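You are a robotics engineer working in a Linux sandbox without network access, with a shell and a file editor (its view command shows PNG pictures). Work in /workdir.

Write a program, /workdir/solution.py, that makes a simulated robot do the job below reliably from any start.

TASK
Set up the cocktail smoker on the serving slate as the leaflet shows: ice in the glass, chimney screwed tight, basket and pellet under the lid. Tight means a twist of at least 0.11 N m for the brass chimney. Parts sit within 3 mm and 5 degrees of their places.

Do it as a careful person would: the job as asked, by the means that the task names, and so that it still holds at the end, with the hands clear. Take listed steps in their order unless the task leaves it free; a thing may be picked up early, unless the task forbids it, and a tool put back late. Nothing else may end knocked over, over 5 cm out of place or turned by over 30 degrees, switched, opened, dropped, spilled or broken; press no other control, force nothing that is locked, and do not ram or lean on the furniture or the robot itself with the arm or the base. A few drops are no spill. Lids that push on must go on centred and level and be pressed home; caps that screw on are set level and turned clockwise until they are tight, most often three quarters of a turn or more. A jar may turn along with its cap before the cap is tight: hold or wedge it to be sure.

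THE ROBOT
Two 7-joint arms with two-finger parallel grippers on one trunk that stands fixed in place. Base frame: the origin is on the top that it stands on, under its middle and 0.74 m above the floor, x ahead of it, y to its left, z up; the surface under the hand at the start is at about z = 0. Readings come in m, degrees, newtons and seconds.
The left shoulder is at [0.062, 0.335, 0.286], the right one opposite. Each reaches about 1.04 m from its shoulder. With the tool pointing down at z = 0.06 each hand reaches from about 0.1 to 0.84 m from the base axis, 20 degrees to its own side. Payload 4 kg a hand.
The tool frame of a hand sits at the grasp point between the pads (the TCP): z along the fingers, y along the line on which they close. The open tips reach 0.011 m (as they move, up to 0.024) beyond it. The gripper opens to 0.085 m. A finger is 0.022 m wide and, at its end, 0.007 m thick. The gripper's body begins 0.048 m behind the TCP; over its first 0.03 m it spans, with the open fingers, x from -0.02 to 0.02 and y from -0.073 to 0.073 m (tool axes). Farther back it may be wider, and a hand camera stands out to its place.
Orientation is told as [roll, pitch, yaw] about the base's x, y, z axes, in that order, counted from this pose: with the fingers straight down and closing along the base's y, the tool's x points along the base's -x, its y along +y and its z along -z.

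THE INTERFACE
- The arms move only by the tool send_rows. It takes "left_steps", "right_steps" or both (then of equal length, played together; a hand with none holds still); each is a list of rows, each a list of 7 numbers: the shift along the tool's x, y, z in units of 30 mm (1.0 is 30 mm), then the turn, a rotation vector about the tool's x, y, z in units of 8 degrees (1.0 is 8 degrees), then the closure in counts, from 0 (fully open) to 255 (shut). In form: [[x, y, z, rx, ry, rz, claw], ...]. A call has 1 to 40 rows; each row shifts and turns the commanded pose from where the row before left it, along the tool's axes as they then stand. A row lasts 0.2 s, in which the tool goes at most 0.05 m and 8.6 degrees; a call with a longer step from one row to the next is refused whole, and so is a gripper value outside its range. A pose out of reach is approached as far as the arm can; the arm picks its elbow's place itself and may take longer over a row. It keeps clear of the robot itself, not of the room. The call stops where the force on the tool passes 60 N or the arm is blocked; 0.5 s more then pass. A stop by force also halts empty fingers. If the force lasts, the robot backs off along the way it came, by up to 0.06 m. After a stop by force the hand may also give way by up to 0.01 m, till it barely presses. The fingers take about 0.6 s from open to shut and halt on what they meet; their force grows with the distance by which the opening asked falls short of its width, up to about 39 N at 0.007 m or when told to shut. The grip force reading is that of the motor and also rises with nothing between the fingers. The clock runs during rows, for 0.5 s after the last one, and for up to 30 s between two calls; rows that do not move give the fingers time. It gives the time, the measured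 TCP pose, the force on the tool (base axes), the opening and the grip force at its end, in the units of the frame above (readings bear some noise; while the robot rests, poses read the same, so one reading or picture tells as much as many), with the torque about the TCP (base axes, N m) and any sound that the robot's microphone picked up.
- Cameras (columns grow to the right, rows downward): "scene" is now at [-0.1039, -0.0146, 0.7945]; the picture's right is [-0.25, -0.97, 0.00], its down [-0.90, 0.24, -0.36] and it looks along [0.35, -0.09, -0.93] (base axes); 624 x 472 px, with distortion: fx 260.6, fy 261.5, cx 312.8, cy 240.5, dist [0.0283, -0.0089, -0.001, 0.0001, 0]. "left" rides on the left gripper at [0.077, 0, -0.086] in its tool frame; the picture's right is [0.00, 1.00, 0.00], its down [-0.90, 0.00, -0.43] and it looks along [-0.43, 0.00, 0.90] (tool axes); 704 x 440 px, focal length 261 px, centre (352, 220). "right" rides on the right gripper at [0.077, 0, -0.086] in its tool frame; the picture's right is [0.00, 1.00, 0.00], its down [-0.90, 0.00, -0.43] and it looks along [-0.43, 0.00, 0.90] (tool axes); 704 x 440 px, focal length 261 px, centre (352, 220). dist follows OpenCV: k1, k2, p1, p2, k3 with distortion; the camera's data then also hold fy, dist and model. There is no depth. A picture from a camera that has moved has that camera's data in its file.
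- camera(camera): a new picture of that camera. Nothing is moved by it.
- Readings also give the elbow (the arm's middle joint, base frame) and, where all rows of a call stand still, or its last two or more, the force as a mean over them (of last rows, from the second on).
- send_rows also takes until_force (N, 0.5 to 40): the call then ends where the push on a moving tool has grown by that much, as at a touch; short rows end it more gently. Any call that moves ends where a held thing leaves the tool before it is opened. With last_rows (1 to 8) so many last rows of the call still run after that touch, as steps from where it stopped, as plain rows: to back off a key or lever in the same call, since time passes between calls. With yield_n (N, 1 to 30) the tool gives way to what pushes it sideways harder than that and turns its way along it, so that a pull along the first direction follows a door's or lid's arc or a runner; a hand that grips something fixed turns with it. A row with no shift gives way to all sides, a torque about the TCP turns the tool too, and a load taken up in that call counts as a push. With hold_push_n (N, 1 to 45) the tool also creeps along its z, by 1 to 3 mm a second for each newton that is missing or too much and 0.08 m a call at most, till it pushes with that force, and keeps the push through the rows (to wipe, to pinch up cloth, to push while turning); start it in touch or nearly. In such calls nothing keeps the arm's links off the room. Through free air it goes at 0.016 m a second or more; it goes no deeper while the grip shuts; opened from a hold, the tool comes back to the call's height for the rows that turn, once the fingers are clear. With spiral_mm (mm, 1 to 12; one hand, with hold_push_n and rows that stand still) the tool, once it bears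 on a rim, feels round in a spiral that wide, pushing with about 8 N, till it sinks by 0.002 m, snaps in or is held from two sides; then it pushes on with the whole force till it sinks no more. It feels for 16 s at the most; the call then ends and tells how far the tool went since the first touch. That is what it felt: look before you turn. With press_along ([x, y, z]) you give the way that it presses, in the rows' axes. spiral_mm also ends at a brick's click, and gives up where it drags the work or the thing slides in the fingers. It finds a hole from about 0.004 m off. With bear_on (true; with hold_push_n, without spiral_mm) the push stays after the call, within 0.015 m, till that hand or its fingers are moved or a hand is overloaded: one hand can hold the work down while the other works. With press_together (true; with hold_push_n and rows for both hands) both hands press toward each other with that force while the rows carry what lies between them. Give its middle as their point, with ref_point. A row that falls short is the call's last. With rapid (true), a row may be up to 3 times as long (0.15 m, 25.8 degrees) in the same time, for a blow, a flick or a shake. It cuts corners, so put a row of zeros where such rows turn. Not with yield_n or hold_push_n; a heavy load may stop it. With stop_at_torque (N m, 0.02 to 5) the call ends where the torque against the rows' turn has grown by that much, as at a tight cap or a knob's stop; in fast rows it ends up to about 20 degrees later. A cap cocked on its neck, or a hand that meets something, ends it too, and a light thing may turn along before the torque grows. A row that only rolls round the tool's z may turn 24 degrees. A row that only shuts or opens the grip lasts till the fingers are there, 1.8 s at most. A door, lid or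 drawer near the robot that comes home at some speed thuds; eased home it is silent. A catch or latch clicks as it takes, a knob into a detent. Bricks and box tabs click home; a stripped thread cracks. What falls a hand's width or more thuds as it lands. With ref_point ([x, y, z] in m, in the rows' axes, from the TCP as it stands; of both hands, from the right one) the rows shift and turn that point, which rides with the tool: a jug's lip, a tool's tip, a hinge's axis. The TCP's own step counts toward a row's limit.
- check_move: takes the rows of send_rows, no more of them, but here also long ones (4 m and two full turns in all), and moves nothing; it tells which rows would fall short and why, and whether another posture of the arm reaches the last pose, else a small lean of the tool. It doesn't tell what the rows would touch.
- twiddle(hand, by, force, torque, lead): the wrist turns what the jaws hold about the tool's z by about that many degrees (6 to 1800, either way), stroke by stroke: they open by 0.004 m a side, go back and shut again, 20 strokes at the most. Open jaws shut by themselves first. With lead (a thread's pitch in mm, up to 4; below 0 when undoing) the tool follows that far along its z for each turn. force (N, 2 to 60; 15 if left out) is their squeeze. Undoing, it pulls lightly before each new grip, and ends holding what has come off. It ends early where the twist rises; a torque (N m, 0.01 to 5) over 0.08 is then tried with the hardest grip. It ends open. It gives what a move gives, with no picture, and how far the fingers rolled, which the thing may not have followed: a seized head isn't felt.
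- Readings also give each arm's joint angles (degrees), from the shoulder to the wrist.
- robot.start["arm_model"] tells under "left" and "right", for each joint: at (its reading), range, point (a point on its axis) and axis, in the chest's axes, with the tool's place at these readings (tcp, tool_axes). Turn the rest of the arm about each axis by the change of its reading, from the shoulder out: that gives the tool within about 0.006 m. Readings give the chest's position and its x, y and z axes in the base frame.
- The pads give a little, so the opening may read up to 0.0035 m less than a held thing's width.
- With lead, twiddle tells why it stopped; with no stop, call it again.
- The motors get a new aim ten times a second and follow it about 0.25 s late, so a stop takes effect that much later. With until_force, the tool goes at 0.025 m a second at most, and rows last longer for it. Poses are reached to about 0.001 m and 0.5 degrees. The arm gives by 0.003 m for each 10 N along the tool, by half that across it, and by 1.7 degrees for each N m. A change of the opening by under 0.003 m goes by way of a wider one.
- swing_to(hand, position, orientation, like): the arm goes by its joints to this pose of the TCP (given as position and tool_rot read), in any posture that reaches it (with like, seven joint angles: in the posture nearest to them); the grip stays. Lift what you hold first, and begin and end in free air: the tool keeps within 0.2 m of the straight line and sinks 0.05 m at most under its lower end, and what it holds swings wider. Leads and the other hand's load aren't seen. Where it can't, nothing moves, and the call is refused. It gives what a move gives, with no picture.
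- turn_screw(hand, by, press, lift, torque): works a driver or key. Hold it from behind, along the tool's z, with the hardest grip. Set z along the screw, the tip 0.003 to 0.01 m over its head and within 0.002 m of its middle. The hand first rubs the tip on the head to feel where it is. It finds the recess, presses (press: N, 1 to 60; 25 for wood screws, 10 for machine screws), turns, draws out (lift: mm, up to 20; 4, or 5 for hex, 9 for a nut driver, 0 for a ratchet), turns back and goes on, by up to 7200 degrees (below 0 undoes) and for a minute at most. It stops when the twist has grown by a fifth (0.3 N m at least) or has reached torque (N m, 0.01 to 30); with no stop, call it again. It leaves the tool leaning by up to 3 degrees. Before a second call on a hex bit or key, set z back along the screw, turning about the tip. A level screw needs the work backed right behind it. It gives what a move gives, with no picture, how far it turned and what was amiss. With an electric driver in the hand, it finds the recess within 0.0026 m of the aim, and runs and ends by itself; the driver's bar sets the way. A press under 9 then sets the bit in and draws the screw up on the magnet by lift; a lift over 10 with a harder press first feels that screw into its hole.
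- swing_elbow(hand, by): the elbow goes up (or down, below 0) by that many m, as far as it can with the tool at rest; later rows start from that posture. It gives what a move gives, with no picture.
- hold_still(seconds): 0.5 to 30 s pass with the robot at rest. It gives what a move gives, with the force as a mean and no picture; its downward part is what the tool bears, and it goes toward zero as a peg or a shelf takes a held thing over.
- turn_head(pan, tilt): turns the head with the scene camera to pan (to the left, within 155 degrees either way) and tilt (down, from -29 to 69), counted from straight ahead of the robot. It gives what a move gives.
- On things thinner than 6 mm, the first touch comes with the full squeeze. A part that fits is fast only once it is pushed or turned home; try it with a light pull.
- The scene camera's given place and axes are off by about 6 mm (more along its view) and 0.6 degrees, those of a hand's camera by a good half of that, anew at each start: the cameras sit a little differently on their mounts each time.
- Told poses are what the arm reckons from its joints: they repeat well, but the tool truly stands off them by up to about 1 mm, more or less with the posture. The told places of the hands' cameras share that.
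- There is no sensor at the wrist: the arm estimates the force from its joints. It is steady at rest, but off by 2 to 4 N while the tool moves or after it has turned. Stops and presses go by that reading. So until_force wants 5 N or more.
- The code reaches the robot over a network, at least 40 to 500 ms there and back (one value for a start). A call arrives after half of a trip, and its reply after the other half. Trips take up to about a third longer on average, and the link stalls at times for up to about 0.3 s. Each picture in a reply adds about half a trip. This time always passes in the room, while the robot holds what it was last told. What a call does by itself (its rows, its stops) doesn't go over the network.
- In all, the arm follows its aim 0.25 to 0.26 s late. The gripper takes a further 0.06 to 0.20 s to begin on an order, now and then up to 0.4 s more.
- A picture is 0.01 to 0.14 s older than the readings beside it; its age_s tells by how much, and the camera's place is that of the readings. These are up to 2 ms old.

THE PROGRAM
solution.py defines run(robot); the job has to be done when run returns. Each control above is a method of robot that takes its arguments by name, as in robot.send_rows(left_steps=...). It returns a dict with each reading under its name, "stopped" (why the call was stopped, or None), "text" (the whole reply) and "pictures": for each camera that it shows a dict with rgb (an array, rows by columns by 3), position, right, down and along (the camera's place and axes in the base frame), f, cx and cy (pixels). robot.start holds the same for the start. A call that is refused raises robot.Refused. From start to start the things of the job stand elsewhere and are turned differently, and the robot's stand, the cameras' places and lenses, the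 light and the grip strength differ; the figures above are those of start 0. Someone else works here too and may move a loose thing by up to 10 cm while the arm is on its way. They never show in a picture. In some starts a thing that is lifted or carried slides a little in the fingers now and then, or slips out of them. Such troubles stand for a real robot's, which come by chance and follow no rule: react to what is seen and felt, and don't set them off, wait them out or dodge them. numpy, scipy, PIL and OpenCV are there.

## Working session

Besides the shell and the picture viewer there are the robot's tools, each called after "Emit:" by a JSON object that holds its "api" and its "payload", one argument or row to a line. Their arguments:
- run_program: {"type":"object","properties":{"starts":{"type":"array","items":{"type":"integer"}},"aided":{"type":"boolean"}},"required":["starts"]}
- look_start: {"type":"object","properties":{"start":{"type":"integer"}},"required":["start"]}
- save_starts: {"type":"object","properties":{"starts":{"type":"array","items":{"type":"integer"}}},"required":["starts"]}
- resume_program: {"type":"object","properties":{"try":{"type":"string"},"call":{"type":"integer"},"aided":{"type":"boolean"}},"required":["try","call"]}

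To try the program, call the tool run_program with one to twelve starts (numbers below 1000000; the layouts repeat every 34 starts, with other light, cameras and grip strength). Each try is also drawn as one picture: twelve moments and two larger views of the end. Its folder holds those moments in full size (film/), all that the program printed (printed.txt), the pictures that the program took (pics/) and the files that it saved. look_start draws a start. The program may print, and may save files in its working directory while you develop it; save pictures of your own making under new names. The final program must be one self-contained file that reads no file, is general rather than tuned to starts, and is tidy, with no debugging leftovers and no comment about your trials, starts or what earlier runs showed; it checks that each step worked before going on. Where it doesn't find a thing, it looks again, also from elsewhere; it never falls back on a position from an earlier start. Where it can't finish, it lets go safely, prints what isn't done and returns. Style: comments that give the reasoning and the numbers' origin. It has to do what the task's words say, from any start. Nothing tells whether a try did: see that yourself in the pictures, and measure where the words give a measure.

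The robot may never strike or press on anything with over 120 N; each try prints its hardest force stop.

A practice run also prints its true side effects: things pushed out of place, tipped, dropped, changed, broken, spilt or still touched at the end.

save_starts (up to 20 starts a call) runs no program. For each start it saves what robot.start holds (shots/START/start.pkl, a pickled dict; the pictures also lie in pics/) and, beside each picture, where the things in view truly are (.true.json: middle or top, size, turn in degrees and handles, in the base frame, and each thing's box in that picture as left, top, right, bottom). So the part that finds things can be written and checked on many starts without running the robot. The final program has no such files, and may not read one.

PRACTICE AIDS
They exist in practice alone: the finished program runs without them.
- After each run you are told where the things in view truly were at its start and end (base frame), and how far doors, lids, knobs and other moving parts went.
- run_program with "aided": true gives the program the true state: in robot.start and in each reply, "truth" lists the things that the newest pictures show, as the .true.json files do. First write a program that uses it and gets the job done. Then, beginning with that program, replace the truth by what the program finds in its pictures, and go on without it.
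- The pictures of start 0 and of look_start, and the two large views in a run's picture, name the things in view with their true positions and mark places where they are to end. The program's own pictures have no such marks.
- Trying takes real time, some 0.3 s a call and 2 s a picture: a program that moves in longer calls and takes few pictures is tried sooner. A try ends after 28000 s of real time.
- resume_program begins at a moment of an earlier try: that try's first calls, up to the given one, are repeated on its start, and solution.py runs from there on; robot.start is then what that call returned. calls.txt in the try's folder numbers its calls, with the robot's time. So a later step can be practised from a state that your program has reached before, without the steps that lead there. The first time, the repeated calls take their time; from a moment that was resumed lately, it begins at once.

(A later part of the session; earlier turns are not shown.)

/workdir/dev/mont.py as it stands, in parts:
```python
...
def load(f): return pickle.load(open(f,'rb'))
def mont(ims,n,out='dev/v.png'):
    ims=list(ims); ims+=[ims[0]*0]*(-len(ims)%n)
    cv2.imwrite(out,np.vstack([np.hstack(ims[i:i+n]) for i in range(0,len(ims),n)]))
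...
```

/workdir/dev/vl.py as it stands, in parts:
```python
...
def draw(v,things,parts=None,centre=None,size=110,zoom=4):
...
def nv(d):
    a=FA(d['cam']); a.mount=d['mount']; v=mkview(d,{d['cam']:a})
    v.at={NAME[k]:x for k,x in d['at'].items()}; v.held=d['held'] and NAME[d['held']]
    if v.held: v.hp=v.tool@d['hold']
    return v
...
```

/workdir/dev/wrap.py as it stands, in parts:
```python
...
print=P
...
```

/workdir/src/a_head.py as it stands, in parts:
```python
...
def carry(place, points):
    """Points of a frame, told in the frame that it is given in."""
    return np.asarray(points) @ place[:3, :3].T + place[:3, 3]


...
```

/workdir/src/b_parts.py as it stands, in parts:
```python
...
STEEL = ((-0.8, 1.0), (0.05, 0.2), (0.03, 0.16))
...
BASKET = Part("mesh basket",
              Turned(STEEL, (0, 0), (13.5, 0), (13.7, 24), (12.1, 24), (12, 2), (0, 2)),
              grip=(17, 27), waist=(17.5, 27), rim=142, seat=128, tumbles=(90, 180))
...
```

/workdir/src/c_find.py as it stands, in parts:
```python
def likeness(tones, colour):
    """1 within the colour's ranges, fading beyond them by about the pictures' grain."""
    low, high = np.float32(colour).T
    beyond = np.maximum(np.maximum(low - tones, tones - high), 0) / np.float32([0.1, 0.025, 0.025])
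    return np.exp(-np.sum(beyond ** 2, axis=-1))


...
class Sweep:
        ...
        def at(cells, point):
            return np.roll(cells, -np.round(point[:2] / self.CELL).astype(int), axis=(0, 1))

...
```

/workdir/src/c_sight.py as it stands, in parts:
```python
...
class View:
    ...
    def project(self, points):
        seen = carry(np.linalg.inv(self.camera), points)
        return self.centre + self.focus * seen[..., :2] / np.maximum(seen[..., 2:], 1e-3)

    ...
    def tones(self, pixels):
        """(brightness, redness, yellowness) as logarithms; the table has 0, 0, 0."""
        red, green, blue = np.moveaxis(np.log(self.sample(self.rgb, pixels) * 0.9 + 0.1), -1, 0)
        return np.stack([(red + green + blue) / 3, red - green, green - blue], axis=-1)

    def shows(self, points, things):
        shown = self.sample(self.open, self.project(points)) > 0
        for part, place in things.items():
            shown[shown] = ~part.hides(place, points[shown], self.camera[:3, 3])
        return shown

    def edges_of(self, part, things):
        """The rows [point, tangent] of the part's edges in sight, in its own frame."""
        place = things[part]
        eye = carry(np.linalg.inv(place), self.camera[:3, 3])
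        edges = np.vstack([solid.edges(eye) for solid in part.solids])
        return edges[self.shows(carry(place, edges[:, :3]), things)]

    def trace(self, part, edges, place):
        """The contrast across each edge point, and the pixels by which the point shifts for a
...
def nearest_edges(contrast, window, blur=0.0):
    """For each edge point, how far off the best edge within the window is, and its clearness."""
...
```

```bash
cd /workdir; cat src/f_job.py
```

```text
# ---------------------------------------------------------------------------------------------
# The job.
# ---------------------------------------------------------------------------------------------

# (x, y, yaw) of each hand, from which the cameras see all of the table that the hands reach.
LOOKOUTS = {"right": ((0.33, -0.47, 100), (0.50, -0.32, 180), (0.48, -0.05, 180), (0.27, -0.08, 270),
                      (0.24, -0.10, 180)),
            "left": ((0.50, 0.17, 180), (0.30, 0.15, 240), (0.22, 0.08, 180), (0.20, -0.15, 90))}
LANDMARKS = (SLATE, TOP, SEAL, LID, CHIMNEY)    # plain enough to be found by raw cameras
KIT = (*LANDMARKS, DISH, TORCH, PELLET, BASKET, GLASS, ICE)
SURE = 0.3          # a part that is there matches by 0.4 to 0.8
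PUSH = 45
ROUND_CHIMNEY = 0.05
MOVES_A_PART = 14   # two do for a part, and five more mend a fall


class Job:
    def __init__(self, robot):
        self.arms = [Arm(robot, "right"), Arm(robot, "left")]
        self.arm = self.arms[0]     # the one at work; the other is parked
        self.room = Room()
        self.done = []
        self.held, self.hold, self.pick = None, None, None    # the part in hand, how, and from where
        self.tried = {part: [] for part in KIT}      # the grips that were used on each part
        self.refuted = {part: [] for part in KIT}    # the places at which it turned out not to be
        self.close = []             # the last close views
        self.nudges = {ICE: 3, CHIMNEY: 3}    # how often each may still be pushed to the middle
        self.surveys = 0
        self.calibrated = self.tight = False

    # Getting about -------------------------------------------------------------------------

    def way(self, arm, goal, floor):
        balls = loaded_balls(arm.opening, self.held, self.hold) if self.held else hand_balls(arm.opening)
        ways = self.room.ways(arm, goal, balls, floor)
        return next((way for way in ways if arm.can_follow(thinned(way, 20))), ways[0])

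    def travel(self, goal):
        arm, width = self.arm, self.arm.opening
        if self.held:
            # Low, so that the part has not far to fall should it slip.
            arm.move(*self.way(arm, goal, 0))
            self.check_hold(width)
        else:
            # On a long way the hand keeps above all loose parts, in case one has been moved.
            arm.move(*self.way(arm, goal, 0.15 * (np.linalg.norm((goal - arm.pose)[:2]) > 0.08)), pace=0.045)

    def withdraw(self, arm):
        """Takes the empty hand up and round to the front of its shoulder, with the elbow up."""
        pose = arm.pose
        out = (pose[:3] - arm.shoulder) * [1, 1, 0]
        spot = arm.shoulder + unit(out) * np.clip(np.linalg.norm(out), 0.25, 0.55)
        goal = arm.upright([*spot[:2], ALOFT], np.clip(arm.winding(pose), -150, 150))
        if pose[2] < 0.25:
            arm.reach_for(*self.way(arm, goal, 0.2), pace=0.045)
        else:
            arm.reach_for(raised(pose, ALOFT - pose[2]))
        arm.swing(arm.front)

    def park(self, arm):
        """The arms don't know of each other's hands, so the idle one waits out at its side."""
        if not arm.parked:
            self.withdraw(arm)
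            arm.swing(arm.rest)
            arm.parked = True

    def use(self, arm):
        self.park(self.arms[arm is self.arms[0]])
        self.arm = arm
        if arm.parked:
            arm.swing(arm.front)
            arm.parked = False
        elif abs(arm.read("joint angles")[2]) > 30:    # the elbow has drifted to one side
            self.withdraw(arm)

    def shortlists(self, arms, planner, changeover):
        """Puts to work, in turn, the arms that have options, and gives them with these."""
        lists = {arm: cheapest(planner(arm), 20) for arm in arms}
        for _, arm in cheapest((lists[arm][0][0] + changeover * arm.parked, arm) for arm in arms if lists[arm]):
            self.use(arm)
            yield arm, lists[arm]

    # Looking -------------------------------------------------------------------------------

    def survey(self):
        """Looks over the whole table, each time from somewhat different places."""
        aside = np.array([0.03 * np.sin(2.4 * self.surveys), 0, 0, 35 * np.sin(1.1 * self.surveys), 0])
        self.surveys += 1
        views = []
        for arm in sorted(self.arms, key=lambda arm: arm.parked):
            self.use(arm)
            for x, y, yaw in LOOKOUTS[arm.side]:
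                arm.reach_for(arm.unwound(aside + [x, y, 0.33, yaw, 0]), pace=0.045)
                views.append(arm.look())
        if not self.calibrated:
            self.chart(views, LANDMARKS)
            self.calibrate(list(views))
        self.chart(views, KIT)

    def chart(self, views, parts):
        sweep = Sweep(views, (-0.1, -0.6), (0.7, 0.4))
        at = {part: self.room.at[part] for part in (SLATE, *self.done) if self.done}
        for part in parts:
            if part not in at:
                fallen = bool(self.tried[part] or self.refuted[part])
                quality, place = sweep.find(part, at, fallen, self.refuted[part])
                if quality > (0.45 if part in FLOORS else 0.2) * self.calibrated:
                    at[part] = place
        columns = [circle(radius + 0.015, 0)[:, :3] + foot for foot, _, radius in COLUMNS]
        self.room.at = at
        self.room.clutter = sweep.clutter(columns + [carry(place, part.points) for part, place in at.items()])
        if SLATE not in at:
            self.calibrated = False
            raise Setback("the serving slate is not in sight")

    def calibrate(self, views):
        """Finds how each camera sits: seen with the wrist turned three ways, the parts must agree."""
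        for arm in sorted(self.arms, key=lambda arm: arm.parked):
            self.use(arm)
            out = (self.room.at[SLATE][:3, 3] - arm.shoulder) * [1, 1, 0]
            spot = arm.shoulder + unit(out) * np.clip(np.linalg.norm(out), 0.33, 0.6)
            for winding in (-110, 0, 110):
                self.travel(self.room.cleared(arm.upright([*spot[:2], 0.17], winding)))
                views.append(arm.look())
        leeways = {part: leeway(10, 0.1, 0.05, 5) for part in self.room.at}
        things = fit(views, self.room.at, leeways, (6, 6, 5, 4, 3, 2), self.arms)
        # The arms' reckonings differ by a millimetre or two, so each ends on its own views.
        for arm in self.arms:
            fit([view for view in views if view.arm is arm], things, leeways, FINE, [arm])
        self.calibrated = True

    def look(self):
        view = self.arm.look()
        for part in STEPS:
            if part in self.room.at and part not in self.done and is_gone(view, self.room.at, part):
                self.refuted[part].append(self.room.at.pop(part))
                raise Setback(f"the {part.name} is not where it was")
        return view

    def look_closely(self, point, arms):
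        """Two views of the point, a quarter turn apart if that can be."""
        for arm, options in self.shortlists(arms, lambda arm: self.room.vantages(arm, point), 3):
            self.close = []
            for apart, weight in ((0, 0.002), (90, 0.025)):
                here = arm.pose
                ranked = cheapest((cost + weight * abs(abs(pose[3] - here[3]) - apart), pose) for cost, pose in options)
                for _, pose in ranked[:25]:
                    if arm.can_follow(arm.arc(here, pose)):
                        self.travel(pose)
                        self.close.append(self.look())
                        break
            if self.close:
                return
        raise Setback("neither hand can come close")

    def inspect(self, part, lead, arms):
        """Looks closely at the lead, and tells whether the part is there."""
        top = carry(lead, part.middle) * [1, 1, 0] + UP * carry(lead, part.points)[:, 2].max()
        self.look_closely(top, arms)
        seated = self.is_over_seat(part, lead)
        if seated:
            under = dict.fromkeys((SLATE, STEPS[part]), leeway(0.5, 0.3, 0.1, 0.3))
            self.room.at = fit(self.close, {**self.room.at, part: lead}, under, FINE)
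        quality, place = best_fit(self.close, self.room.at, part, [lead], leeway(3, 1 if seated else 0.05, 1, 10))
        if seated and quality < 1.3 * SURE:
            quality, place = best_fit(self.close, self.room.at, part, [lead, *askew(part, self.target(part))])
        elif not seated and (self.tried[part] or quality < SURE):
            floor = frame(top * [1, 1, 0] + UP * carry(lead, part.points)[:, 2].min())
            quality, place = best_fit(self.close, self.room.at, part, [lead] + [floor @ lie for lie in lies(part, True)])
        if quality > SURE:
            self.room.at[part] = place
        return quality > SURE

    def find(self, part):
        leads = [self.room.at[part]] if part in self.room.at else []
        if self.tried[part] and not any(self.is_over_seat(part, lead) for lead in leads):
            leads.append(self.target(part))    # it may have slipped into its place
        for lead in leads:
            if self.inspect(part, lead, self.arms):
                return
            self.refuted[part].append(lead)
        raise Setback(f"the {part.name} is not found")

    # Where the parts belong ------------------------------------------------------------------

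    def target(self, part):
        support = STEPS[part]
        x, y, _ = carry(self.room.at[support], [RECESSES.get(part, 0), 0, support.height])
        z = part.seat + THREAD * (part is CHIMNEY)
        # The leaflet has the torch's nozzle across the slate, and the ice square to it.
        return standing(x, y, z, bearing(self.room.at[SLATE][:, 0]) + 90)

    def is_over_seat(self, part, place):
        off = (place - self.target(part))[:3, 3]
        return np.hypot(*off[:2]) < 0.015 and off[2] > -0.01

    def is_home(self, part):
        """Within the task's 3 mm and 5 degrees, less what the cameras may be off by."""
        place, target = self.room.at[part], self.target(part)
        off = (place - target)[:3, 3]
        turned = abs(wrap(bearing(place[:, 0]) - bearing(target[:, 0]))) * (part is TORCH)
        if part is ICE:
            return self.is_over_seat(part, place)
        return np.hypot(*off[:2]) < 0.0025 and -0.01 < off[2] < 0.003 and max(tilt(place), turned) < 4

    def to_axis(self, part):
        """The level shift that would bring the part over the middle of the glass's recess."""
        return (self.target(GLASS) - self.room.at[part])[:3, 3] * [1, 1, 0]

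    # Handling ------------------------------------------------------------------------------

    def choose(self, part, planner):
        """The best (pick, put) that an arm can follow; that arm is then at work."""
        def untried(arm):
            for cost, pick, put in planner(arm):
                cost += 0.5 * sum(arm is other and abs(wrap(pick[3] - yaw)) < 20 for other, yaw in self.tried[part])
                yield cost, arm.unwound(pick), arm.unwound(put)

        for arm, options in self.shortlists(self.arms, untried, 0.3):
            for _, pick, put in options[:80]:
                lifted, over = raised(pick, 0.04), raised(put, 0.05)
                if arm.can_follow([*arm.arc(arm.pose, backed(pick, 0.04)), pick, lifted, *arm.arc(lifted, over), put]):
                    return pick, put
        raise Setback(f"neither hand can get at the {part.name}")

    def check_hold(self, width):
        if abs(self.arm.opening - width) > 0.004:
            raise Setback(f"the {self.held.name} is not held as it should be")

    def take(self, part, pick, width):
        arm, room = self.arm, self.room
        before = room.at[part]
        arm.grip(width + SPARE)
        self.travel(clear_of(part, before, pick))
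        # A last look, for the part may have been moved meanwhile.
        views = [view for view in self.close if view.arm is arm] + [self.look()]
        things = fit(views, room.at, {part: leeway(2, 0.3, 0.2, 5)})
        if match(views[-1:], things, part) < 0.7 * SURE:
            raise Setback(f"the {part.name} is not where it was")
        change = things[part] @ np.linalg.inv(before)
        pick = np.array([*carry(change, pick[:3]), pick[3] + bearing(change[:, 0]), pick[4]])
        self.tried[part].append((arm, pick[3]))
        arm.move(pick, pace=0.005, until_force=10)
        arm.grip(0)
        self.held, self.hold, self.pick = part, np.linalg.inv(arm.frame) @ things[part], pick
        del room.at[part]
        self.check_hold(width)
        # The fingers have drawn it to their middle; the picture tells the rest.
        view = arm.look()
        aside = carry(np.linalg.inv(view.tool) @ things[part], part.middle)[1]
        expected = frame(-aside * view.tool[:3, 1]) @ things[part]
        loose = leeway(0.5, 0.05, 0.1 + 2 * (tilt(expected) > 4), 3)
        self.hold = np.linalg.inv(view.tool) @ fit([view], {**room.at, part: expected}, {part: loose}, FINE)[part]
        depth = part.rim - part.seat if self.is_over_seat(part, expected) else 0.01
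        arm.move(raised(pick, depth + 0.015), pace=0.01)
        self.check_hold(width)

    def watch(self):
        """A view past the held part, which also tells how far it has slid down in the fingers."""
        view = self.arm.look()
        guesses = [frame(-slid * UP) @ view.tool @ self.hold for slid in (0, 0.003, 0.006, 0.009)]
        _, place = best_fit([view], {}, self.held, guesses, leeway(0.05, 2, 0.3, 5), FINE)
        change = step_between(guesses[0], place)
        if np.linalg.norm(change[:3]) > 0.001 or np.linalg.norm(change[3:]) > 0.03:
            self.hold = np.linalg.inv(view.tool) @ place
        view.cover(carry(view.tool @ self.hold, self.held.points))
        return view

    def pose_for(self, yaw):
        """The tool pose, at about that yaw, in which the held part stands upright in its place."""
        target = self.target(self.held)
        pose = np.array([0, 0, 0, yaw, -lean(frame(0, FINGERS_DOWN) @ self.hold, 0)])
        if self.held.period:
            pose[3] += wrap(bearing(target[:, 0]) - bearing((tool_frame(pose) @ self.hold)[:, 0]), self.held.period)
        return shifted(pose, (target - tool_frame(pose) @ self.hold)[:3, 3])

    def let_go(self, spare=0.008):
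        arm, part, place = self.arm, self.held, self.arm.frame @ self.hold
        arm.grip(arm.opening + spare)
        self.room.at[part], self.held = place, None
        arm.reach_for(clear_of(part, place, arm.pose), pace=0.01)
        self.open_up()

    def open_up(self):
        self.arm.reach_for(self.room.cleared(self.arm.pose))
        self.arm.grip(FULL_OPENING)

    def set_down(self, pose):
        self.travel(raised(pose, 0.025))
        self.arm.reach_for(raised(pose, -0.006), pace=0.002, until_force=6)
        self.let_go(SPARE)

    def stand_up(self, part):
        pick, put = self.choose(part, lambda arm: self.room.rightings(arm, part))
        self.take(part, pick, part.waist[1])
        self.set_down(put)

    def put_in(self, part):
        pick, put = self.choose(part, lambda arm: self.room.transfers(arm, part, self.target(part)))
        arm, room, support, depth = self.arm, self.room, STEPS[part], part.rim - part.seat
        self.take(part, pick, part.grip[1])
        # First the camera, not the part, comes over the place: so it sees it whole and square on.
        over = raised(self.pose_for(put[3]), depth + 0.018)
        halts = [shifted(over, turn("z", put[3]) @ [by, 0, 0]) for by in (0.07, 0.035, -0.04)]
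        self.travel(min(halts, key=lambda halt: room.stance_cost(arm, halt, arm.opening, rise=0.02) > 4))
        views = [self.watch()]
        for _ in range(3):
            self.travel(raised(self.pose_for(put[3]), depth + 0.012))
            views.append(self.watch())
            things = fit(views, room.at, {support: leeway(2, 1, 0.2, 1)})
            if match(views, things, support) < 0.7 * SURE:
                self.done = [other for other in self.done if other is not support]
                raise Setback(f"the {support.name} is not where it was")
            room.at = things
            # The fingers don't fit into the glass: they let the ice go with their tips just inside.
            put = raised(self.pose_for(put[3]), (depth - part.grip[0] - 0.003) * (part is ICE))
            arm.reach_for(raised(self.pose_for(put[3]), depth + 0.004), raised(put, -0.005 * (part is not ICE)),
                          pace=0.002, until_force=6)
            self.check_hold(part.grip[1])
            if arm.pose[2] - put[2] > 0.0025:    # it has caught on the rim
                arm.roll(0, hold_push_n=6, spiral_mm=3)
                self.check_hold(part.grip[1])
            if arm.pose[2] - put[2] < 0.004:
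                self.let_go(0.005 if part is ICE else 0.008)
                room.at[part] = self.target(part)
                return
        raise Setback(f"the {part.name} does not go in")

    def centre_ice(self):
        """The fingers cannot grip the ice in the glass; shut, they slide it by its top."""
        arm, place = self.arm, self.room.at[ICE]
        poses = [arm.upright(place[:3, 3] + UP * (ICE.height + tip_reach(0)), by) for by in range(-120, 121, 30)]
        pose = min(poses, key=lambda pose: self.room.stance_cost(arm, pose, 0, (ICE, GLASS)))
        arm.grip(0)
        self.travel(raised(pose, 0.05))
        arm.reach_for(raised(pose, -0.005), pace=0.002, until_force=5)
        if abs(arm.pose[2] - pose[2]) < 0.005:
            arm.reach_for(shifted(arm.pose, self.to_axis(ICE)), pace=0.0005, hold_push_n=6)
        arm.reach_for(raised(arm.pose, 0.05), pace=0.01)
        self.open_up()

    def come_over_chimney(self):
        """Gives the pose from which the hand can grip the chimney and turn it by half a turn."""
        options = []
        for arm, middle in product(self.arms, (0, 35, -35, 70, -70)):
            point = grip_pose(CHIMNEY, self.room.at[CHIMNEY], 0, 0)[:3]
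            cost = max(self.room.stance_cost(arm, arm.upright(point, middle + by), ROUND_CHIMNEY, (CHIMNEY, TOP))
                       for by in range(-90, 91, 30))
            options.append((min(cost, 50) + 2 * arm.parked, middle, arm))
        _, middle, arm = cheapest(options)[0]
        if arm is not self.arm and not self.inspect(CHIMNEY, self.room.at[CHIMNEY], [arm]):
            raise Setback("the brass chimney is not found")
        place = standing(0, 0, -THREAD / 2) @ self.target(CHIMNEY)
        pose = arm.upright(grip_pose(CHIMNEY, place, 0, 0)[:3], middle + 90)
        arm.grip(ROUND_CHIMNEY)
        self.travel(raised(pose, 0.03))
        return pose

    def grip_chimney(self, pose):
        self.arm.move(pose, pace=0.01)
        self.arm.grip(0)
        if abs(self.arm.opening - CHIMNEY.grip[1]) > 0.004:
            raise Setback("the brass chimney is not between the fingers")

    def screw(self):
        """Turns the chimney home in strokes. Pushing down on it wedges the top on its seal, which
        then slips only well over the twist that is asked for, and so spares the thread."""
        pose, arm, twists = self.come_over_chimney(), self.arm, []
        # The thread takes three turns; the strokes after these are short, to feel it come tight.
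        for by, push in [(180, 12)] * 6 + [(20, PUSH)] * 8:
            self.grip_chimney(pose)
            arm.roll(by, pause=4, hold_push_n=push)
            gripping = arm.read("moment")[2]
            arm.grip(ROUND_CHIMNEY, back=0.0003 * push)    # the arm has given way by that much
            twists.append(gripping - arm.read("moment")[2])    # the reading's zero drifts as it turns
            P("  stroke",by,gripping,arm.read("moment")[2],round(twists[-1],2),[round(TR[p.name]["yaw"]) for p in (CHIMNEY,TOP,GLASS)],wrap(TR[CHIMNEY.name]["yaw"]-TR[TOP.name]["yaw"]),mm((arm.pose-pose)[:3]))
            # A reading is off by up to 0.12 N m, so three in a row must come to 0.22 on average.
            self.tight = len(twists) > 8 and np.mean(twists[-3:]) > 0.22
            if self.tight:
                break
            arm.roll(-by)
        arm.reach_for(raised(arm.pose, 0.03), pace=0.01)
        self.room.at[CHIMNEY] = standing(0, 0, -THREAD) @ self.target(CHIMNEY)
        self.open_up()

    def centre_top(self):
        """Screwing shoves the top about within its play. It is eased back by its chimney."""
        pose, arm, by = self.come_over_chimney(), self.arm, self.to_axis(CHIMNEY)
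        self.grip_chimney(pose)
        arm.reach_for(raised(arm.pose, 0.002), raised(shifted(arm.pose, by), 0.002),
                      raised(shifted(arm.pose, by), -0.002), pace=0.001)
        arm.grip(ROUND_CHIMNEY)
        arm.reach_for(raised(arm.pose, 0.03), pace=0.01)
        for part in (TOP, CHIMNEY):
            self.room.at[part] = frame(by) @ self.room.at[part]
        self.open_up()

    # The whole -----------------------------------------------------------------------------

    def advance(self, part):
        """Sees how the part stands, and makes the one move that it needs next."""
        self.find(part)
        place = self.room.at[part]
        if tilt(place) > 30:
            self.stand_up(part)
        elif not self.is_home(part):
            self.put_in(part)
        elif part is CHIMNEY and not (self.tight and (self.target(part) - place)[2, 3] > THREAD / 2):
            self.screw()
        elif self.nudges.get(part) and np.linalg.norm(self.to_axis(part)) > 0.0017:
            self.nudges[part] -= 1
            self.centre_ice() if part is ICE else self.centre_top()
        else:
            self.done.append(part)

    def recover(self):
        """Puts back what is in the hand, and takes the hand clear."""
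        arm = self.arm
        if self.held and arm.opening > 0.005:
            self.set_down(self.pick)
        elif arm.pose[2] < 0.25:
            self.held = None
            arm.grip(arm.opening + 0.008)
            arm.reach_for(backed(arm.pose, 0.04), raised(backed(arm.pose, 0.04), 0.06), pace=0.02)
        self.withdraw(arm)
        arm.grip(FULL_OPENING)


def run(robot):
    job = Job(robot)
    moves, lost = dict.fromkeys(STEPS, 0), True
    while (part := next((part for part in STEPS if part not in job.done), None)) and moves[part] < MOVES_A_PART:
        moves[part] += 1
        try:
            if lost:
                job.recover()
                job.survey()
                lost = False
            job.advance(part)
        except (Setback, robot.Refused) as setback:
            print(f"{part.name}: {setback}; looking again")
            lost = True
    try:
        if lost:
            job.recover()
        job.park(job.arm)
    except (Setback, robot.Refused) as setback:
        print(f"The {job.arm.side} hand could not be taken clear: {setback}")
    undone = [part.name for part in STEPS if part not in job.done]
    print("Not done: " + ", ".join(undone) if undone else "The smoker is set up.")
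```

```bash
cd /workdir; cat dev/wrap.py; cat dev/topple.py dev/par.py; cat dev/o.sh dev/ed.py; cat dev/vl.py; ls dev
```

```text
# ---- dev harness
import pickle,time as _t
LOG=[]; SNAP={}; RESUME=None; TR={}; OUT=[' ']; QUIET=True
_print=print
def P(*a): OUT.append(' '.join(str(x) for x in a))
print=P
def mm(v): return '['+' '.join('%.1f'%(1000*x) for x in v)+']'
class Proxy:
    def __init__(s,r): s.r=r; s.start=r.start; s.Refused=r.Refused; s.n=0; s.take(r.start)
    def take(s,rep):
        for t in rep.get('truth',[]): TR[t['name']]=t
    def __getattr__(s,k):
        def f(**kw):
            s.n+=1
            rep=getattr(s.r,k)(**kw); s.take(rep)
            if k!='camera':
                ex=[l[:100] for l in rep['text'].split('\n') if l and not l.startswith(('left_','right_','chest','head','time_s','truth')) and 'joints allow' not in l and 'by as much as was asked' not in l]
                if k=='check_move':
                    ex=[l[l.index('(row'):][:45] for l in rep['text'].split('\n') if 'fall short' in l][:1]
                    if ex and 'check_move' in OUT[-1]: OUT[-1]+='+'; ex=[]
                if k=='swing_to' or 'hold_push_n' in kw: ex=[l for l in ex if 'ound' in l]
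                if ex: P('   #%d'%s.n,k,ex)
            return rep
        return f
def tpl(p):
    t=TR.get(p.name)
    if not t: return None
    c=np.array(t['centre']); a=np.radians(t['yaw'])
    if p is TORCH: c[:2]-=.0088*np.array([np.cos(a),np.sin(a)])
    return standing(c[0],c[1],t['foot_top_z'][0],t['yaw'])
def terr(p,place):
    t=tpl(p)
    if t is None: return ''
    if TR[p.name]['tilt']>20:
        q=carry(place,p.points); return 'miderr'+mm((carry(place,p.middle)-TR[p.name]['centre']))+' ttilt %s'%TR[p.name]['tilt']
    return 'err'+mm((place-t)[:3,3])+(' y%.1f'%wrap(bearing(place[:,0])-bearing(t[:,0]),p.period) if p.period else '')+' ttilt %s'%TR[p.name]['tilt']
def trel(p):
    t=tpl(p); s=tpl(STEPS[p])
    if t is None: return ''
    return 'true rel'+mm((t[:3,3]-carry(s,[RECESSES.get(p,0),0,0]))[:2])+' z%.1f'%(1000*(t[2,3]-p.seat))
_look=Arm.look
def look(s):
    pic=s.robot.camera(camera=s.side)["pictures"][s.side]
    class R:
        def camera(_,camera): return {'pictures':{camera:pic}}
    r=s.robot; s.robot=R(); v=_look(s); s.robot=r
    d=dict(pic); d['png']=cv2.imencode('.png',d.pop('rgb'))[1]
    import inspect
    d.update(tag='/'.join(f.function for f in inspect.stack(0)[1:5] if f.function not in('look','f','w')),cam=s.side,truth=dict(TR),read={k:x for k,x in s.reply.items() if k.startswith(s.side+'_') or k=='time_s'},mount=s.mount.copy(),
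      at={p.name:x for p,x in J.room.at.items()},done=[p.name for p in J.done],held=J.held and J.held.name,hold=J.hold,n=r.n,part=J.part)
    v.i=len(LOG); LOG.append(d); return v
Arm.look=look
_bf=best_fit
def best_fit(views,things,part,guesses,*a):
    q,pl=_bf(views,things,part,guesses,*a)
    if len(views)==2: P('  seen',part.name,views[0].arm.side[0],'v%d'%views[0].i,len(guesses),'q%.2f'%q,mm(pl[:3,3]),'tilt %.1f'%tilt(pl),terr(part,pl))
    if len(views)==1:
        c=step_between(guesses[0],pl)
        if np.linalg.norm(c[:3])>.001 or np.linalg.norm(c[3:6 if part.period else 5])>.03 or q<.3: P('  SLID v%d q%.2f'%(views[0].i,q),mm(c[:3]),np.degrees(c[3:]).round(1),terr(part,pl))
    return q,pl
_match=match
def match(views,things,part):
    q=_match(views,things,part)
    import sys
    fn=sys._getframe(1).f_code.co_name
    if fn in('take','put_in'): P('  '+fn,part.name,'v%d q%.2f'%(views[-1].i,q),'moved',mm((things[part]-J.room.at[part])[:3,3]),terr(part,things[part]))
    return q
_find=Sweep.find
def find(s,part,things,fallen,refuted):
    q,pl=_find(s,part,things,fallen,refuted)
    if J.calibrated and (fallen or q<.36): P('  chart',part.name,'q%.2f'%q,pl is not None and mm(pl[:3,3])+' tilt %.0f '%tilt(pl)+terr(part,pl))
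    return q,pl
Sweep.find=find
_Job=Job
class Job(_Job):
    def __init__(s,r):
        global J; J=s; s.part=None; _Job.__init__(s,r); s.r=r
    def advance(s,part):
        s.part=part.name
        cl=dict(zip(s.room.clutter.__code__.co_freevars,[c.cell_contents for c in s.room.clutter.__closure__]))
        SNAP[s.r.n]=dict(part=part.name,arms=[(a.mount,a.bias.copy(),a.looks,a.parked,a.claw) for a in s.arms],arm=s.arms.index(s.arm),at={p.name:x for p,x in s.room.at.items()},done=[p.name for p in s.done],field=cl['field'],tight=s.tight,tried=[p.name for p in KIT if s.tried[p]])
        _Job.advance(s,part)
        if part in s.done: P('DONE',part.name,'off',mm((s.room.at[part]-s.target(part))[:3,3]),trel(part),'axis',mm(-s.to_axis(part)[:2]),mm((tpl(part)[:3,3]-carry(tpl(SLATE),[GLASS_RECESS,0,0]))[:2]) if TR else '','t',s.arm.reply['time_s'],'#%d'%s.r.n)
    def survey(s):
        global RESUME
        if not RESUME: return _Job.survey(s)
        RESUME=None
    def recover(s):
        if not RESUME: return _Job.recover(s)
        d=pickle.load(open('/workdir/runs/%s/snap.pkl'%RESUME[0],'rb'))[RESUME[1]]; N={p.name:p for p in KIT}
        for a,x in zip(s.arms,d['arms']): a.mount,a.bias,a.looks,a.parked,a.claw=x; a.note(a.reply)
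        s.arm=s.arms[d['arm']]; s.room.at={N[k]:x for k,x in d['at'].items()}; s.done=[N[k] for k in d['done']]; s.tight=d['tight']; s.calibrated=True; s.surveys=1
        for k in d['tried']: s.tried[N[k]].append((None,0))
        field=d['field']
        def distance(points):
            cells=(points-[-.1,-.6,0])/.004; w=np.clip(cells,0,np.array(field.shape)-1)
            return .004*(ndimage.map_coordinates(field,w.T,order=1)+np.linalg.norm(cells-w,axis=1))
        s.room.clutter=distance
    def choose(s,part,planner):
        pick,put=_Job.choose(s,part,planner); P('  plan',s.arm.side,pick[3:].round(),put[3:].round(),'cost %.1f'%s.room.stance_cost(s.arm,pick,part.grip[1]+SPARE,(part,))); return pick,put
    def check_hold(s,w):
        import sys
        f=sys._getframe(1)
        if f.f_code.co_name=='put_in': P('  down',mm((s.arm.pose-f.f_locals['put'])[:3]),'F',s.arm.read('force'),trel(s.held))
        try: _Job.check_hold(s,w)
        except Setback: P('  opening',s.arm.opening,mm(s.arm.pose[:3])); raise
    def open_up(s):
        import sys
        f=sys._getframe(1)
        if f.f_code.co_name=='screw': P('  twists',np.round(f.f_locals['twists'],2))
        _Job.open_up(s)
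_run=run
def run(robot):
    t0=_t.process_time()
    try: _run(Proxy(robot))
    finally:
        pickle.dump(LOG,open('log.pkl','wb')); pickle.dump(SNAP,open('snap.pkl','wb'))
        P('cpu %.0f'%(_t.process_time()-t0),'pics',len(LOG))
        open('out.txt','w').write('\n'.join(OUT)+'\n')
        _print('\n'.join([o[:70] for o in OUT if not o.startswith((' ','DONE'))][-7:]))

def _run(robot):
    job=Job(robot); job.recover(); job.survey()
    def tip(part):
        # lay over by 90 degrees with the righting machinery
        room=job.room; place=room.at[part]; w=part.waist[1]
        def planner(arm):
            yards=cheapest(room.yards(arm,part))[:9:3]
            up=tilt(place)<30
            for yaw in bearing(place[:,2])+np.arange(0,360,30 if up else 180):
                for p0,p1 in ((-38,64),(64,-38)) if len(part.tumbles)==1 and part.tumbles[0]==180 else ((-30,60),(60,-30)):
                    if not up and (p1-p0)*lean(place,yaw)<0: continue
                    pick=waist_pose(part,place,yaw,p0)
                    if part is TOP: pick=raised(pick,.022)
                    c=room.stance_cost(arm,pick,w+SPARE,(part,))
                    for m,x,y,yw in yards:
                        put=np.array([x,y,0,yw,p1]); put[2]=-carry(tool_frame(put)@np.linalg.inv(tool_frame(pick))@place,part.points)[:,2].min()
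                        yield c+m,pick,put
        pick,put=job.choose(part,planner); job.take(part,pick,part.grip[1] if part is SEAL else w); job.set_down(put)
    for part,n in PARTS:
        job.part=part.name
        try:
            for k in range(n): job.find(part); tip(part)
            job.recover(); job.survey(); P('TIPPED',part.name,TR[part.name]['tilt'])
        except Setback as e: P('tip failed',e); job.recover(); job.survey()
        for k in range(5):
            try:
                job.find(part)
                if tilt(job.room.at[part])<30: break
                job.stand_up(part)
            except Setback as e: P('setback',e); job.recover(); job.survey()
        P('END',part.name,TR[part.name]['tilt'],'#%d'%robot.n)
PARTS=((PELLET,1),(BASKET,2),(LID,1),(CHIMNEY,2),(TORCH,1))
#!/bin/bash
for f in "$@"; do echo "== $f"; sed -E 's/ ttilt 0$//; s/(rocks|ice|rim|smoke|brass|mesh|wood|snuffer|bar|serving) //g; s/ F \[[^]]*\]//; s/true rel/T/; s/ moved \[[^]]*\]//; s/ +/ /g' $f/out.txt | cut -c1-150; done
def sub(f,a,b):
    f='/workdir/'+f; s=open(f).read(); assert s.count(a)==1,(f,a,s.count(a)); open(f,'w').write(s.replace(a,b))
def between(f,a,z,b):
    f='/workdir/'+f; s=open(f).read(); i=s.index(a); j=s.index(z,i); open(f,'w').write(s[:i]+b+s[j:])
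import sys,glob,time; sys.path.insert(0,'/workdir/dev')
from mont import *
import os
for f in ('a_head','b_parts','c_sight','c_find','d_arm','e_room','f_job'):
    if os.path.exists(f'/workdir/src/{f}.py'): exec(compile(open(f'/workdir/src/{f}.py').read(),f'/workdir/src/{f}.py','exec'))
np.set_printoptions(suppress=True,precision=2,linewidth=200)
ALL=(SLATE,*STEPS)
class FA:
    def __init__(s,side): s.side=side; s.mount=np.eye(4); s.table_colour=np.float32([80,100,125])
def mkview(d,arms):
    a=arms[d['cam']]; r=d['read']; c=d['cam']
    a.opening=r[c+'_grip_width']; a.frame=frame(r[c+'_position'],turn('xyz',r[c+'_tool_rot'])@FINGERS_DOWN)
    p=dict(d); p['rgb']=cv2.imdecode(d['png'],1)
    v=View(a,p); v.d=d; return v
def tplace(d,p):
    t=d['truth'][p.name]; c=np.array(t['centre']); a=np.radians(t['yaw'])
    if p is TORCH: c[:2]-=.0088*np.array([np.cos(a),np.sin(a)])
    z=t['foot_top_z'][0]
    return standing(c[0],c[1],z,t['yaw'])
def truth(d): return {p:tplace(d,p) for p in ALL}
def draw(v,things,parts=None,centre=None,size=110,zoom=4):
    im=cv2.imdecode(v.d['png'],1)[:,:,::-1].astype(np.float32); im=np.clip(im*(130/v.table[1]),0,255)
    im[v.open==0]*=[1,.7,.7]
    if centre is None: o=np.zeros(2); w,h=704,440
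    else: o=np.round(v.project(centre)-size/2); w=h=size
    M=np.array([[zoom,0,(-o[0]+.5)*zoom-.5],[0,zoom,(-o[1]+.5)*zoom-.5]])
    im=cv2.warpAffine(np.uint8(im),M,(int(w*zoom),int(h*zoom)),flags=cv2.INTER_CUBIC)
    for p in parts or things:
        e=v.edges_of(p,things)
        for q in (v.project(carry(things[p],e[:,:3]))-o+.5)*zoom-.5: cv2.circle(im,(int(round(q[0])),int(round(q[1]))),1 if zoom>2 else 0,(0,255,0),-1)
    return im
RUNS=sorted(glob.glob('/workdir/runs/016*/log.pkl'))+['/workdir/runs/013_start10/log.pkl']

NAME={p.name:p for p in KIT}
def nv(d):
    a=FA(d['cam']); a.mount=d['mount']; v=mkview(d,{d['cam']:a})
    v.at={NAME[k]:x for k,x in d['at'].items()}; v.held=d['held'] and NAME[d['held']]
    if v.held: v.hp=v.tool@d['hold']
    return v
def mm(v): return '['+' '.join('%.1f'%(1000*x) for x in v)+']'
aided.py
b_parts_old.py
d_arm_old.py
e1.py
e2.py
e3.py
e4.py
e5.py
e6.py
e7.py
e8.py
e_room_old.py
ed.py
layouts.png
layouts.py
lib0.py
mont.py
mounts.pkl
o.sh
par.py
reach.py
scenes0.png
scenes1.png
scenes2.png
t1.py
t10.py
t11.py
t12.py
t13.py
t14.py
t15.py
t16.py
t17.py
t18.py
t19.py
t2.py
t20.py
t21.py
t22.py
t23.py
t24.py
t3.py
t4.py
t5.py
t6.py
t7.py
t8.py
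t9.py
tab.py
tomo.pkl
topple.py
v.png
v0.png
v1.png
v2.png
vl.py
w0.png
w1.png
wrap.py
x1.py
```

```bash
cd /workdir; export OMP_NUM_THREADS=1; cat dev/mont.py; cat > dev/t25.py <<'E'
from vl import *
import pickle
L=pickle.load(open('/workdir/runs/025_start13/log.pkl','rb'))
ims=[]
for i in (44,46,50,65,66,67,77,78,79):
    v=nv(L[i]); at=v.at
    p=BASKET
    e=v.edges_of(p,at); ef=nearest_edges(v.trace(p,e,at[p])[0],.8)[1].mean()
    sk=carry(at[p],p.solids[0].skin); t=v.tones(v.project(sk[v.shows(sk,at)]))
    print(i,L[i]['tag'],len(e),'edge %.2f skin %.2f'%(ef,likeness(t,STEEL).mean()),np.percentile(t,[20,50,80],axis=0).T.ravel())
    ims.append(draw(v,at,[p],carry(at[p],p.middle),size=100,zoom=4))
mont(ims,3)
E
cd dev; python3 t25.py
```

```text
import pickle,cv2,numpy as np,sys
def load(f): return pickle.load(open(f,'rb'))
def mont(ims,n,out='dev/v.png'):
    ims=list(ims); ims+=[ims[0]*0]*(-len(ims)%n)
    cv2.imwrite(out,np.vstack([np.hstack(ims[i:i+n]) for i in range(0,len(ims),n)]))
def proj(p,X):
    d=X-p['position']; z=d@p['along']
    return np.stack([p['cx']+p['f']*(d@p['right'])/z,p['cy']+p['f']*(d@p['down'])/z],-1)
def rect(p,c,ex,ey,w,h,res):
    u=(np.arange(int(w/res))*res-w/2);v=(np.arange(int(h/res))*res-h/2)
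    X=np.array(c)+u[None,:,None]*np.array(ex)-v[:,None,None]*np.array(ey)
    m=proj(p,X).astype(np.float32)-0.5
    return cv2.remap(p['rgb'][:,:,::-1].copy(),m[...,0],m[...,1],cv2.INTER_CUBIC)
def grid(im,res,step=0.01):
    h,w=im.shape[:2]; o=im.copy()
    for k in range(-30,31):
        x=int(w/2+k*step/res);y=int(h/2-k*step/res)
        cv2.line(o,(x,0),(x,h),(0,255,0),1);cv2.line(o,(0,y),(w,y),(0,255,0),1)
    o=cv2.addWeighted(im,.8,o,.2,0)
    for k in range(-30,31):
        x=int(w/2+k*step/res);y=int(h/2-k*step/res)
        cv2.putText(o,str(int(round(k*step*1000))),(x-8,12),0,.35,(0,255,255));cv2.putText(o,str(int(round(k*step*1000))),(0,y+4),0,.35,(0,255,255))
    return o
def logs(f):
    L=load(f)
    for d in L: d['rgb']=cv2.imdecode(d['png'],1)
    return L
44 look_closely/inspect/find 90 edge 0.39 skin 0.56 [-0.54 -0.4  -0.17  0.    0.08  0.09  0.    0.06  0.08]
46 take/tip/_run 82 edge 0.73 skin 0.23 [-0.73 -0.48 -0.25 -0.01 -0.    0.07 -0.01  0.    0.06]
50 take/tip/_run 57 edge 0.30 skin 0.41 [-0.5  -0.29 -0.19 -0.02  0.02  0.13 -0.01  0.01  0.11]
65 look_closely/inspect/find 59 edge 0.37 skin 0.87 [-0.16  0.24  0.57  0.08  0.11  0.13  0.05  0.09  0.12]
66 look_closely/inspect/find 59 edge 0.24 skin 0.48 [-0.48 -0.29  0.07 -0.03  0.03  0.11 -0.03  0.02  0.08]
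67 take/stand_up/_run 90 edge 0.31 skin 0.30 [-0.45 -0.43 -0.09 -0.04 -0.03  0.12 -0.03 -0.02  0.09]
77 look_closely/inspect/find 83 edge 0.35 skin 0.76 [-0.3  -0.1   0.28  0.03  0.11  0.13  0.01  0.07  0.11]
78 look_closely/inspect/find 81 edge 0.37 skin 0.69 [-0.34 -0.26  0.13  0.02  0.1   0.12  0.02  0.07  0.09]
79 take/stand_up/_run 90 edge 0.13 skin 0.27 [-0.44 -0.43  0.02 -0.04 -0.02  0.11 -0.03 -0.01  0.07]
```

```bash
cd /workdir; ls dev/dev 2>/dev/null; export OMP_NUM_THREADS=1; python3 dev/t25.py >/dev/null
```

```text
(no output)
```

View /workdir/dev/v.png

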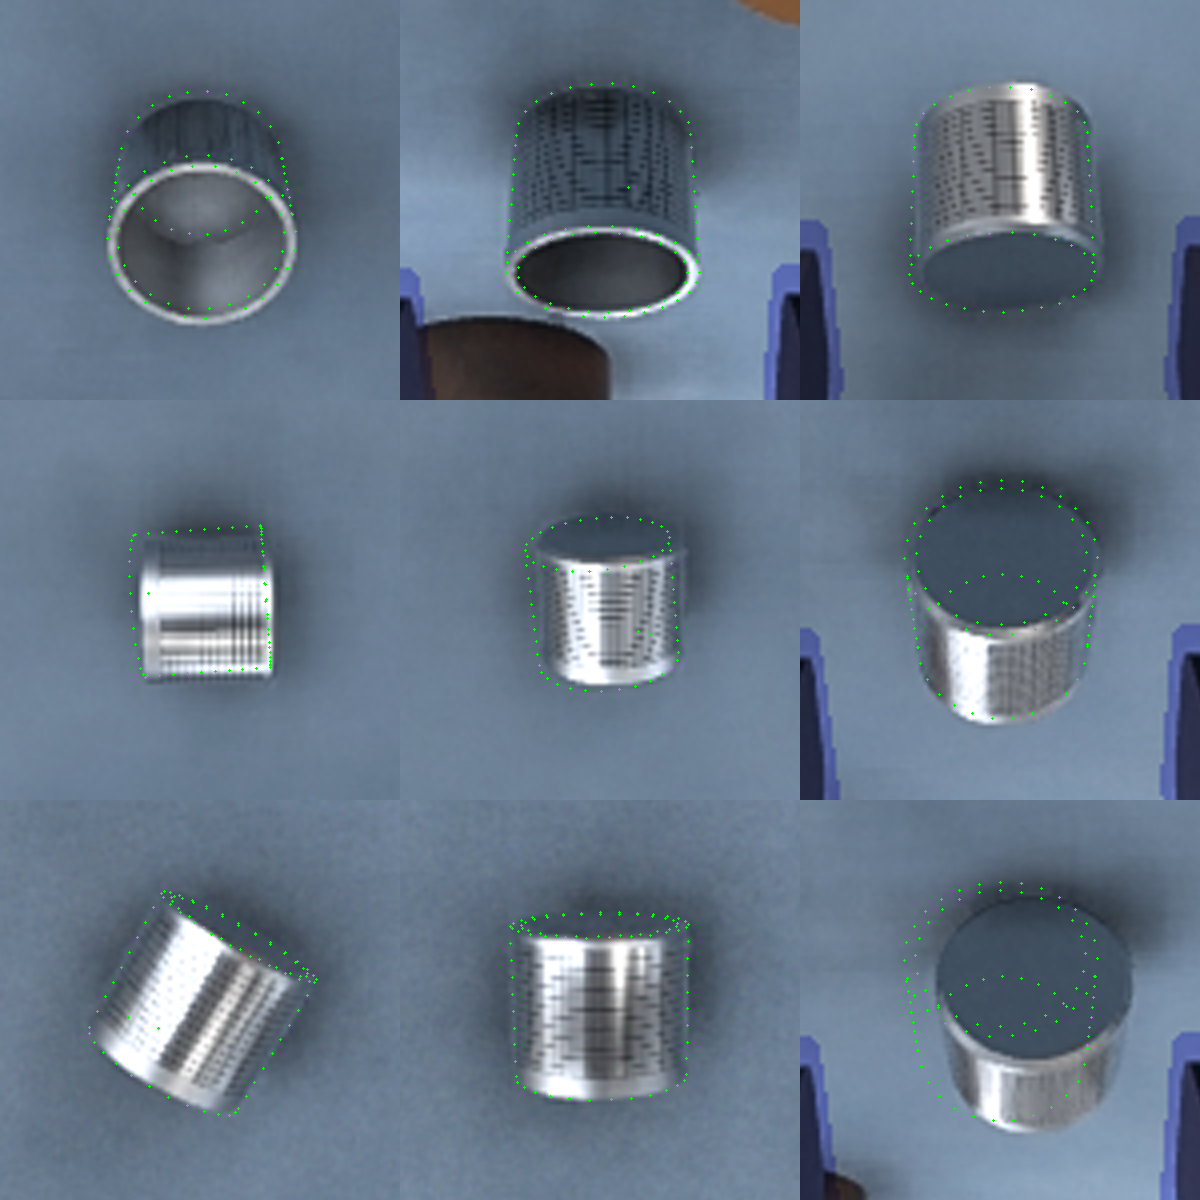

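```bash
cd /workdir; export OMP_NUM_THREADS=1; cat > dev/t25.py <<'E'
from vl import *
import pickle
L=pickle.load(open('/workdir/runs/025_start13/log.pkl','rb'))
ims=[]
for i in (44,48,61,65,77): print(i,L[i]['truth']['mesh basket'])
print(L[-1]['truth']['bar torch']); print(L[0]['truth']['bar torch'])
for i in (44,45,48,49,61,62,63,66):
    v=nv(L[i]); p=BASKET; t=L[i]['truth'][p.name]
    ims.append(draw(v,{},[],np.array(t['centre']),size=75,zoom=4))
c=np.array(L[-1]['truth']['bar torch']['centre'])
o=sorted(range(167,len(L)),key=lambda i:np.linalg.norm(np.array(L[i]['position'])-c))
k=0
for i in o:
    v=nv(L[i]); px=v.project(c)
    if 40<px[0]<660 and 40<px[1]<300:
        ims.append(draw(v,{},[],c,size=100,zoom=3)); k+=1; print(i)
        if k==4: break
mont(ims,4)
E
python3 dev/t25.py
```

```text
44 {'name': 'mesh basket', 'centre': [0.431, -0.348, 0.012], 'size': [0.027, 0.027, 0.024], 'yaw': -54.0, 'tilt': 0, 'foot_top_z': [0.0, 0.024]}
48 {'name': 'mesh basket', 'centre': [0.292, -0.404, 0.013], 'size': [0.027, 0.027, 0.024], 'yaw': -179.0, 'tilt': 90, 'foot_top_z': [-0.003, 0.03]}
61 {'name': 'mesh basket', 'centre': [0.292, -0.412, 0.012], 'size': [0.027, 0.027, 0.024], 'yaw': 75.0, 'tilt': 180, 'foot_top_z': [0.0, 0.024]}
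65 {'name': 'mesh basket', 'centre': [0.3, -0.406, 0.014], 'size': [0.027, 0.027, 0.024], 'yaw': -180.0, 'tilt': 90, 'foot_top_z': [-0.002, 0.03]}
77 {'name': 'mesh basket', 'centre': [0.3, -0.406, 0.014], 'size': [0.027, 0.027, 0.024], 'yaw': -180.0, 'tilt': 90, 'foot_top_z': [-0.002, 0.03]}
{'name': 'bar torch', 'centre': [0.119, 0.175, 0.018], 'size': [0.05, 0.033, 0.108], 'yaw': -3.0, 'tilt': 79, 'foot_top_z': [-0.017, 0.053]}
{'name': 'bar torch', 'centre': [0.128, -0.066, 0.054], 'size': [0.05, 0.033, 0.108], 'yaw': -165.0, 'tilt': 0, 'foot_top_z': [0.0, 0.108]}
208
200
207
199
```

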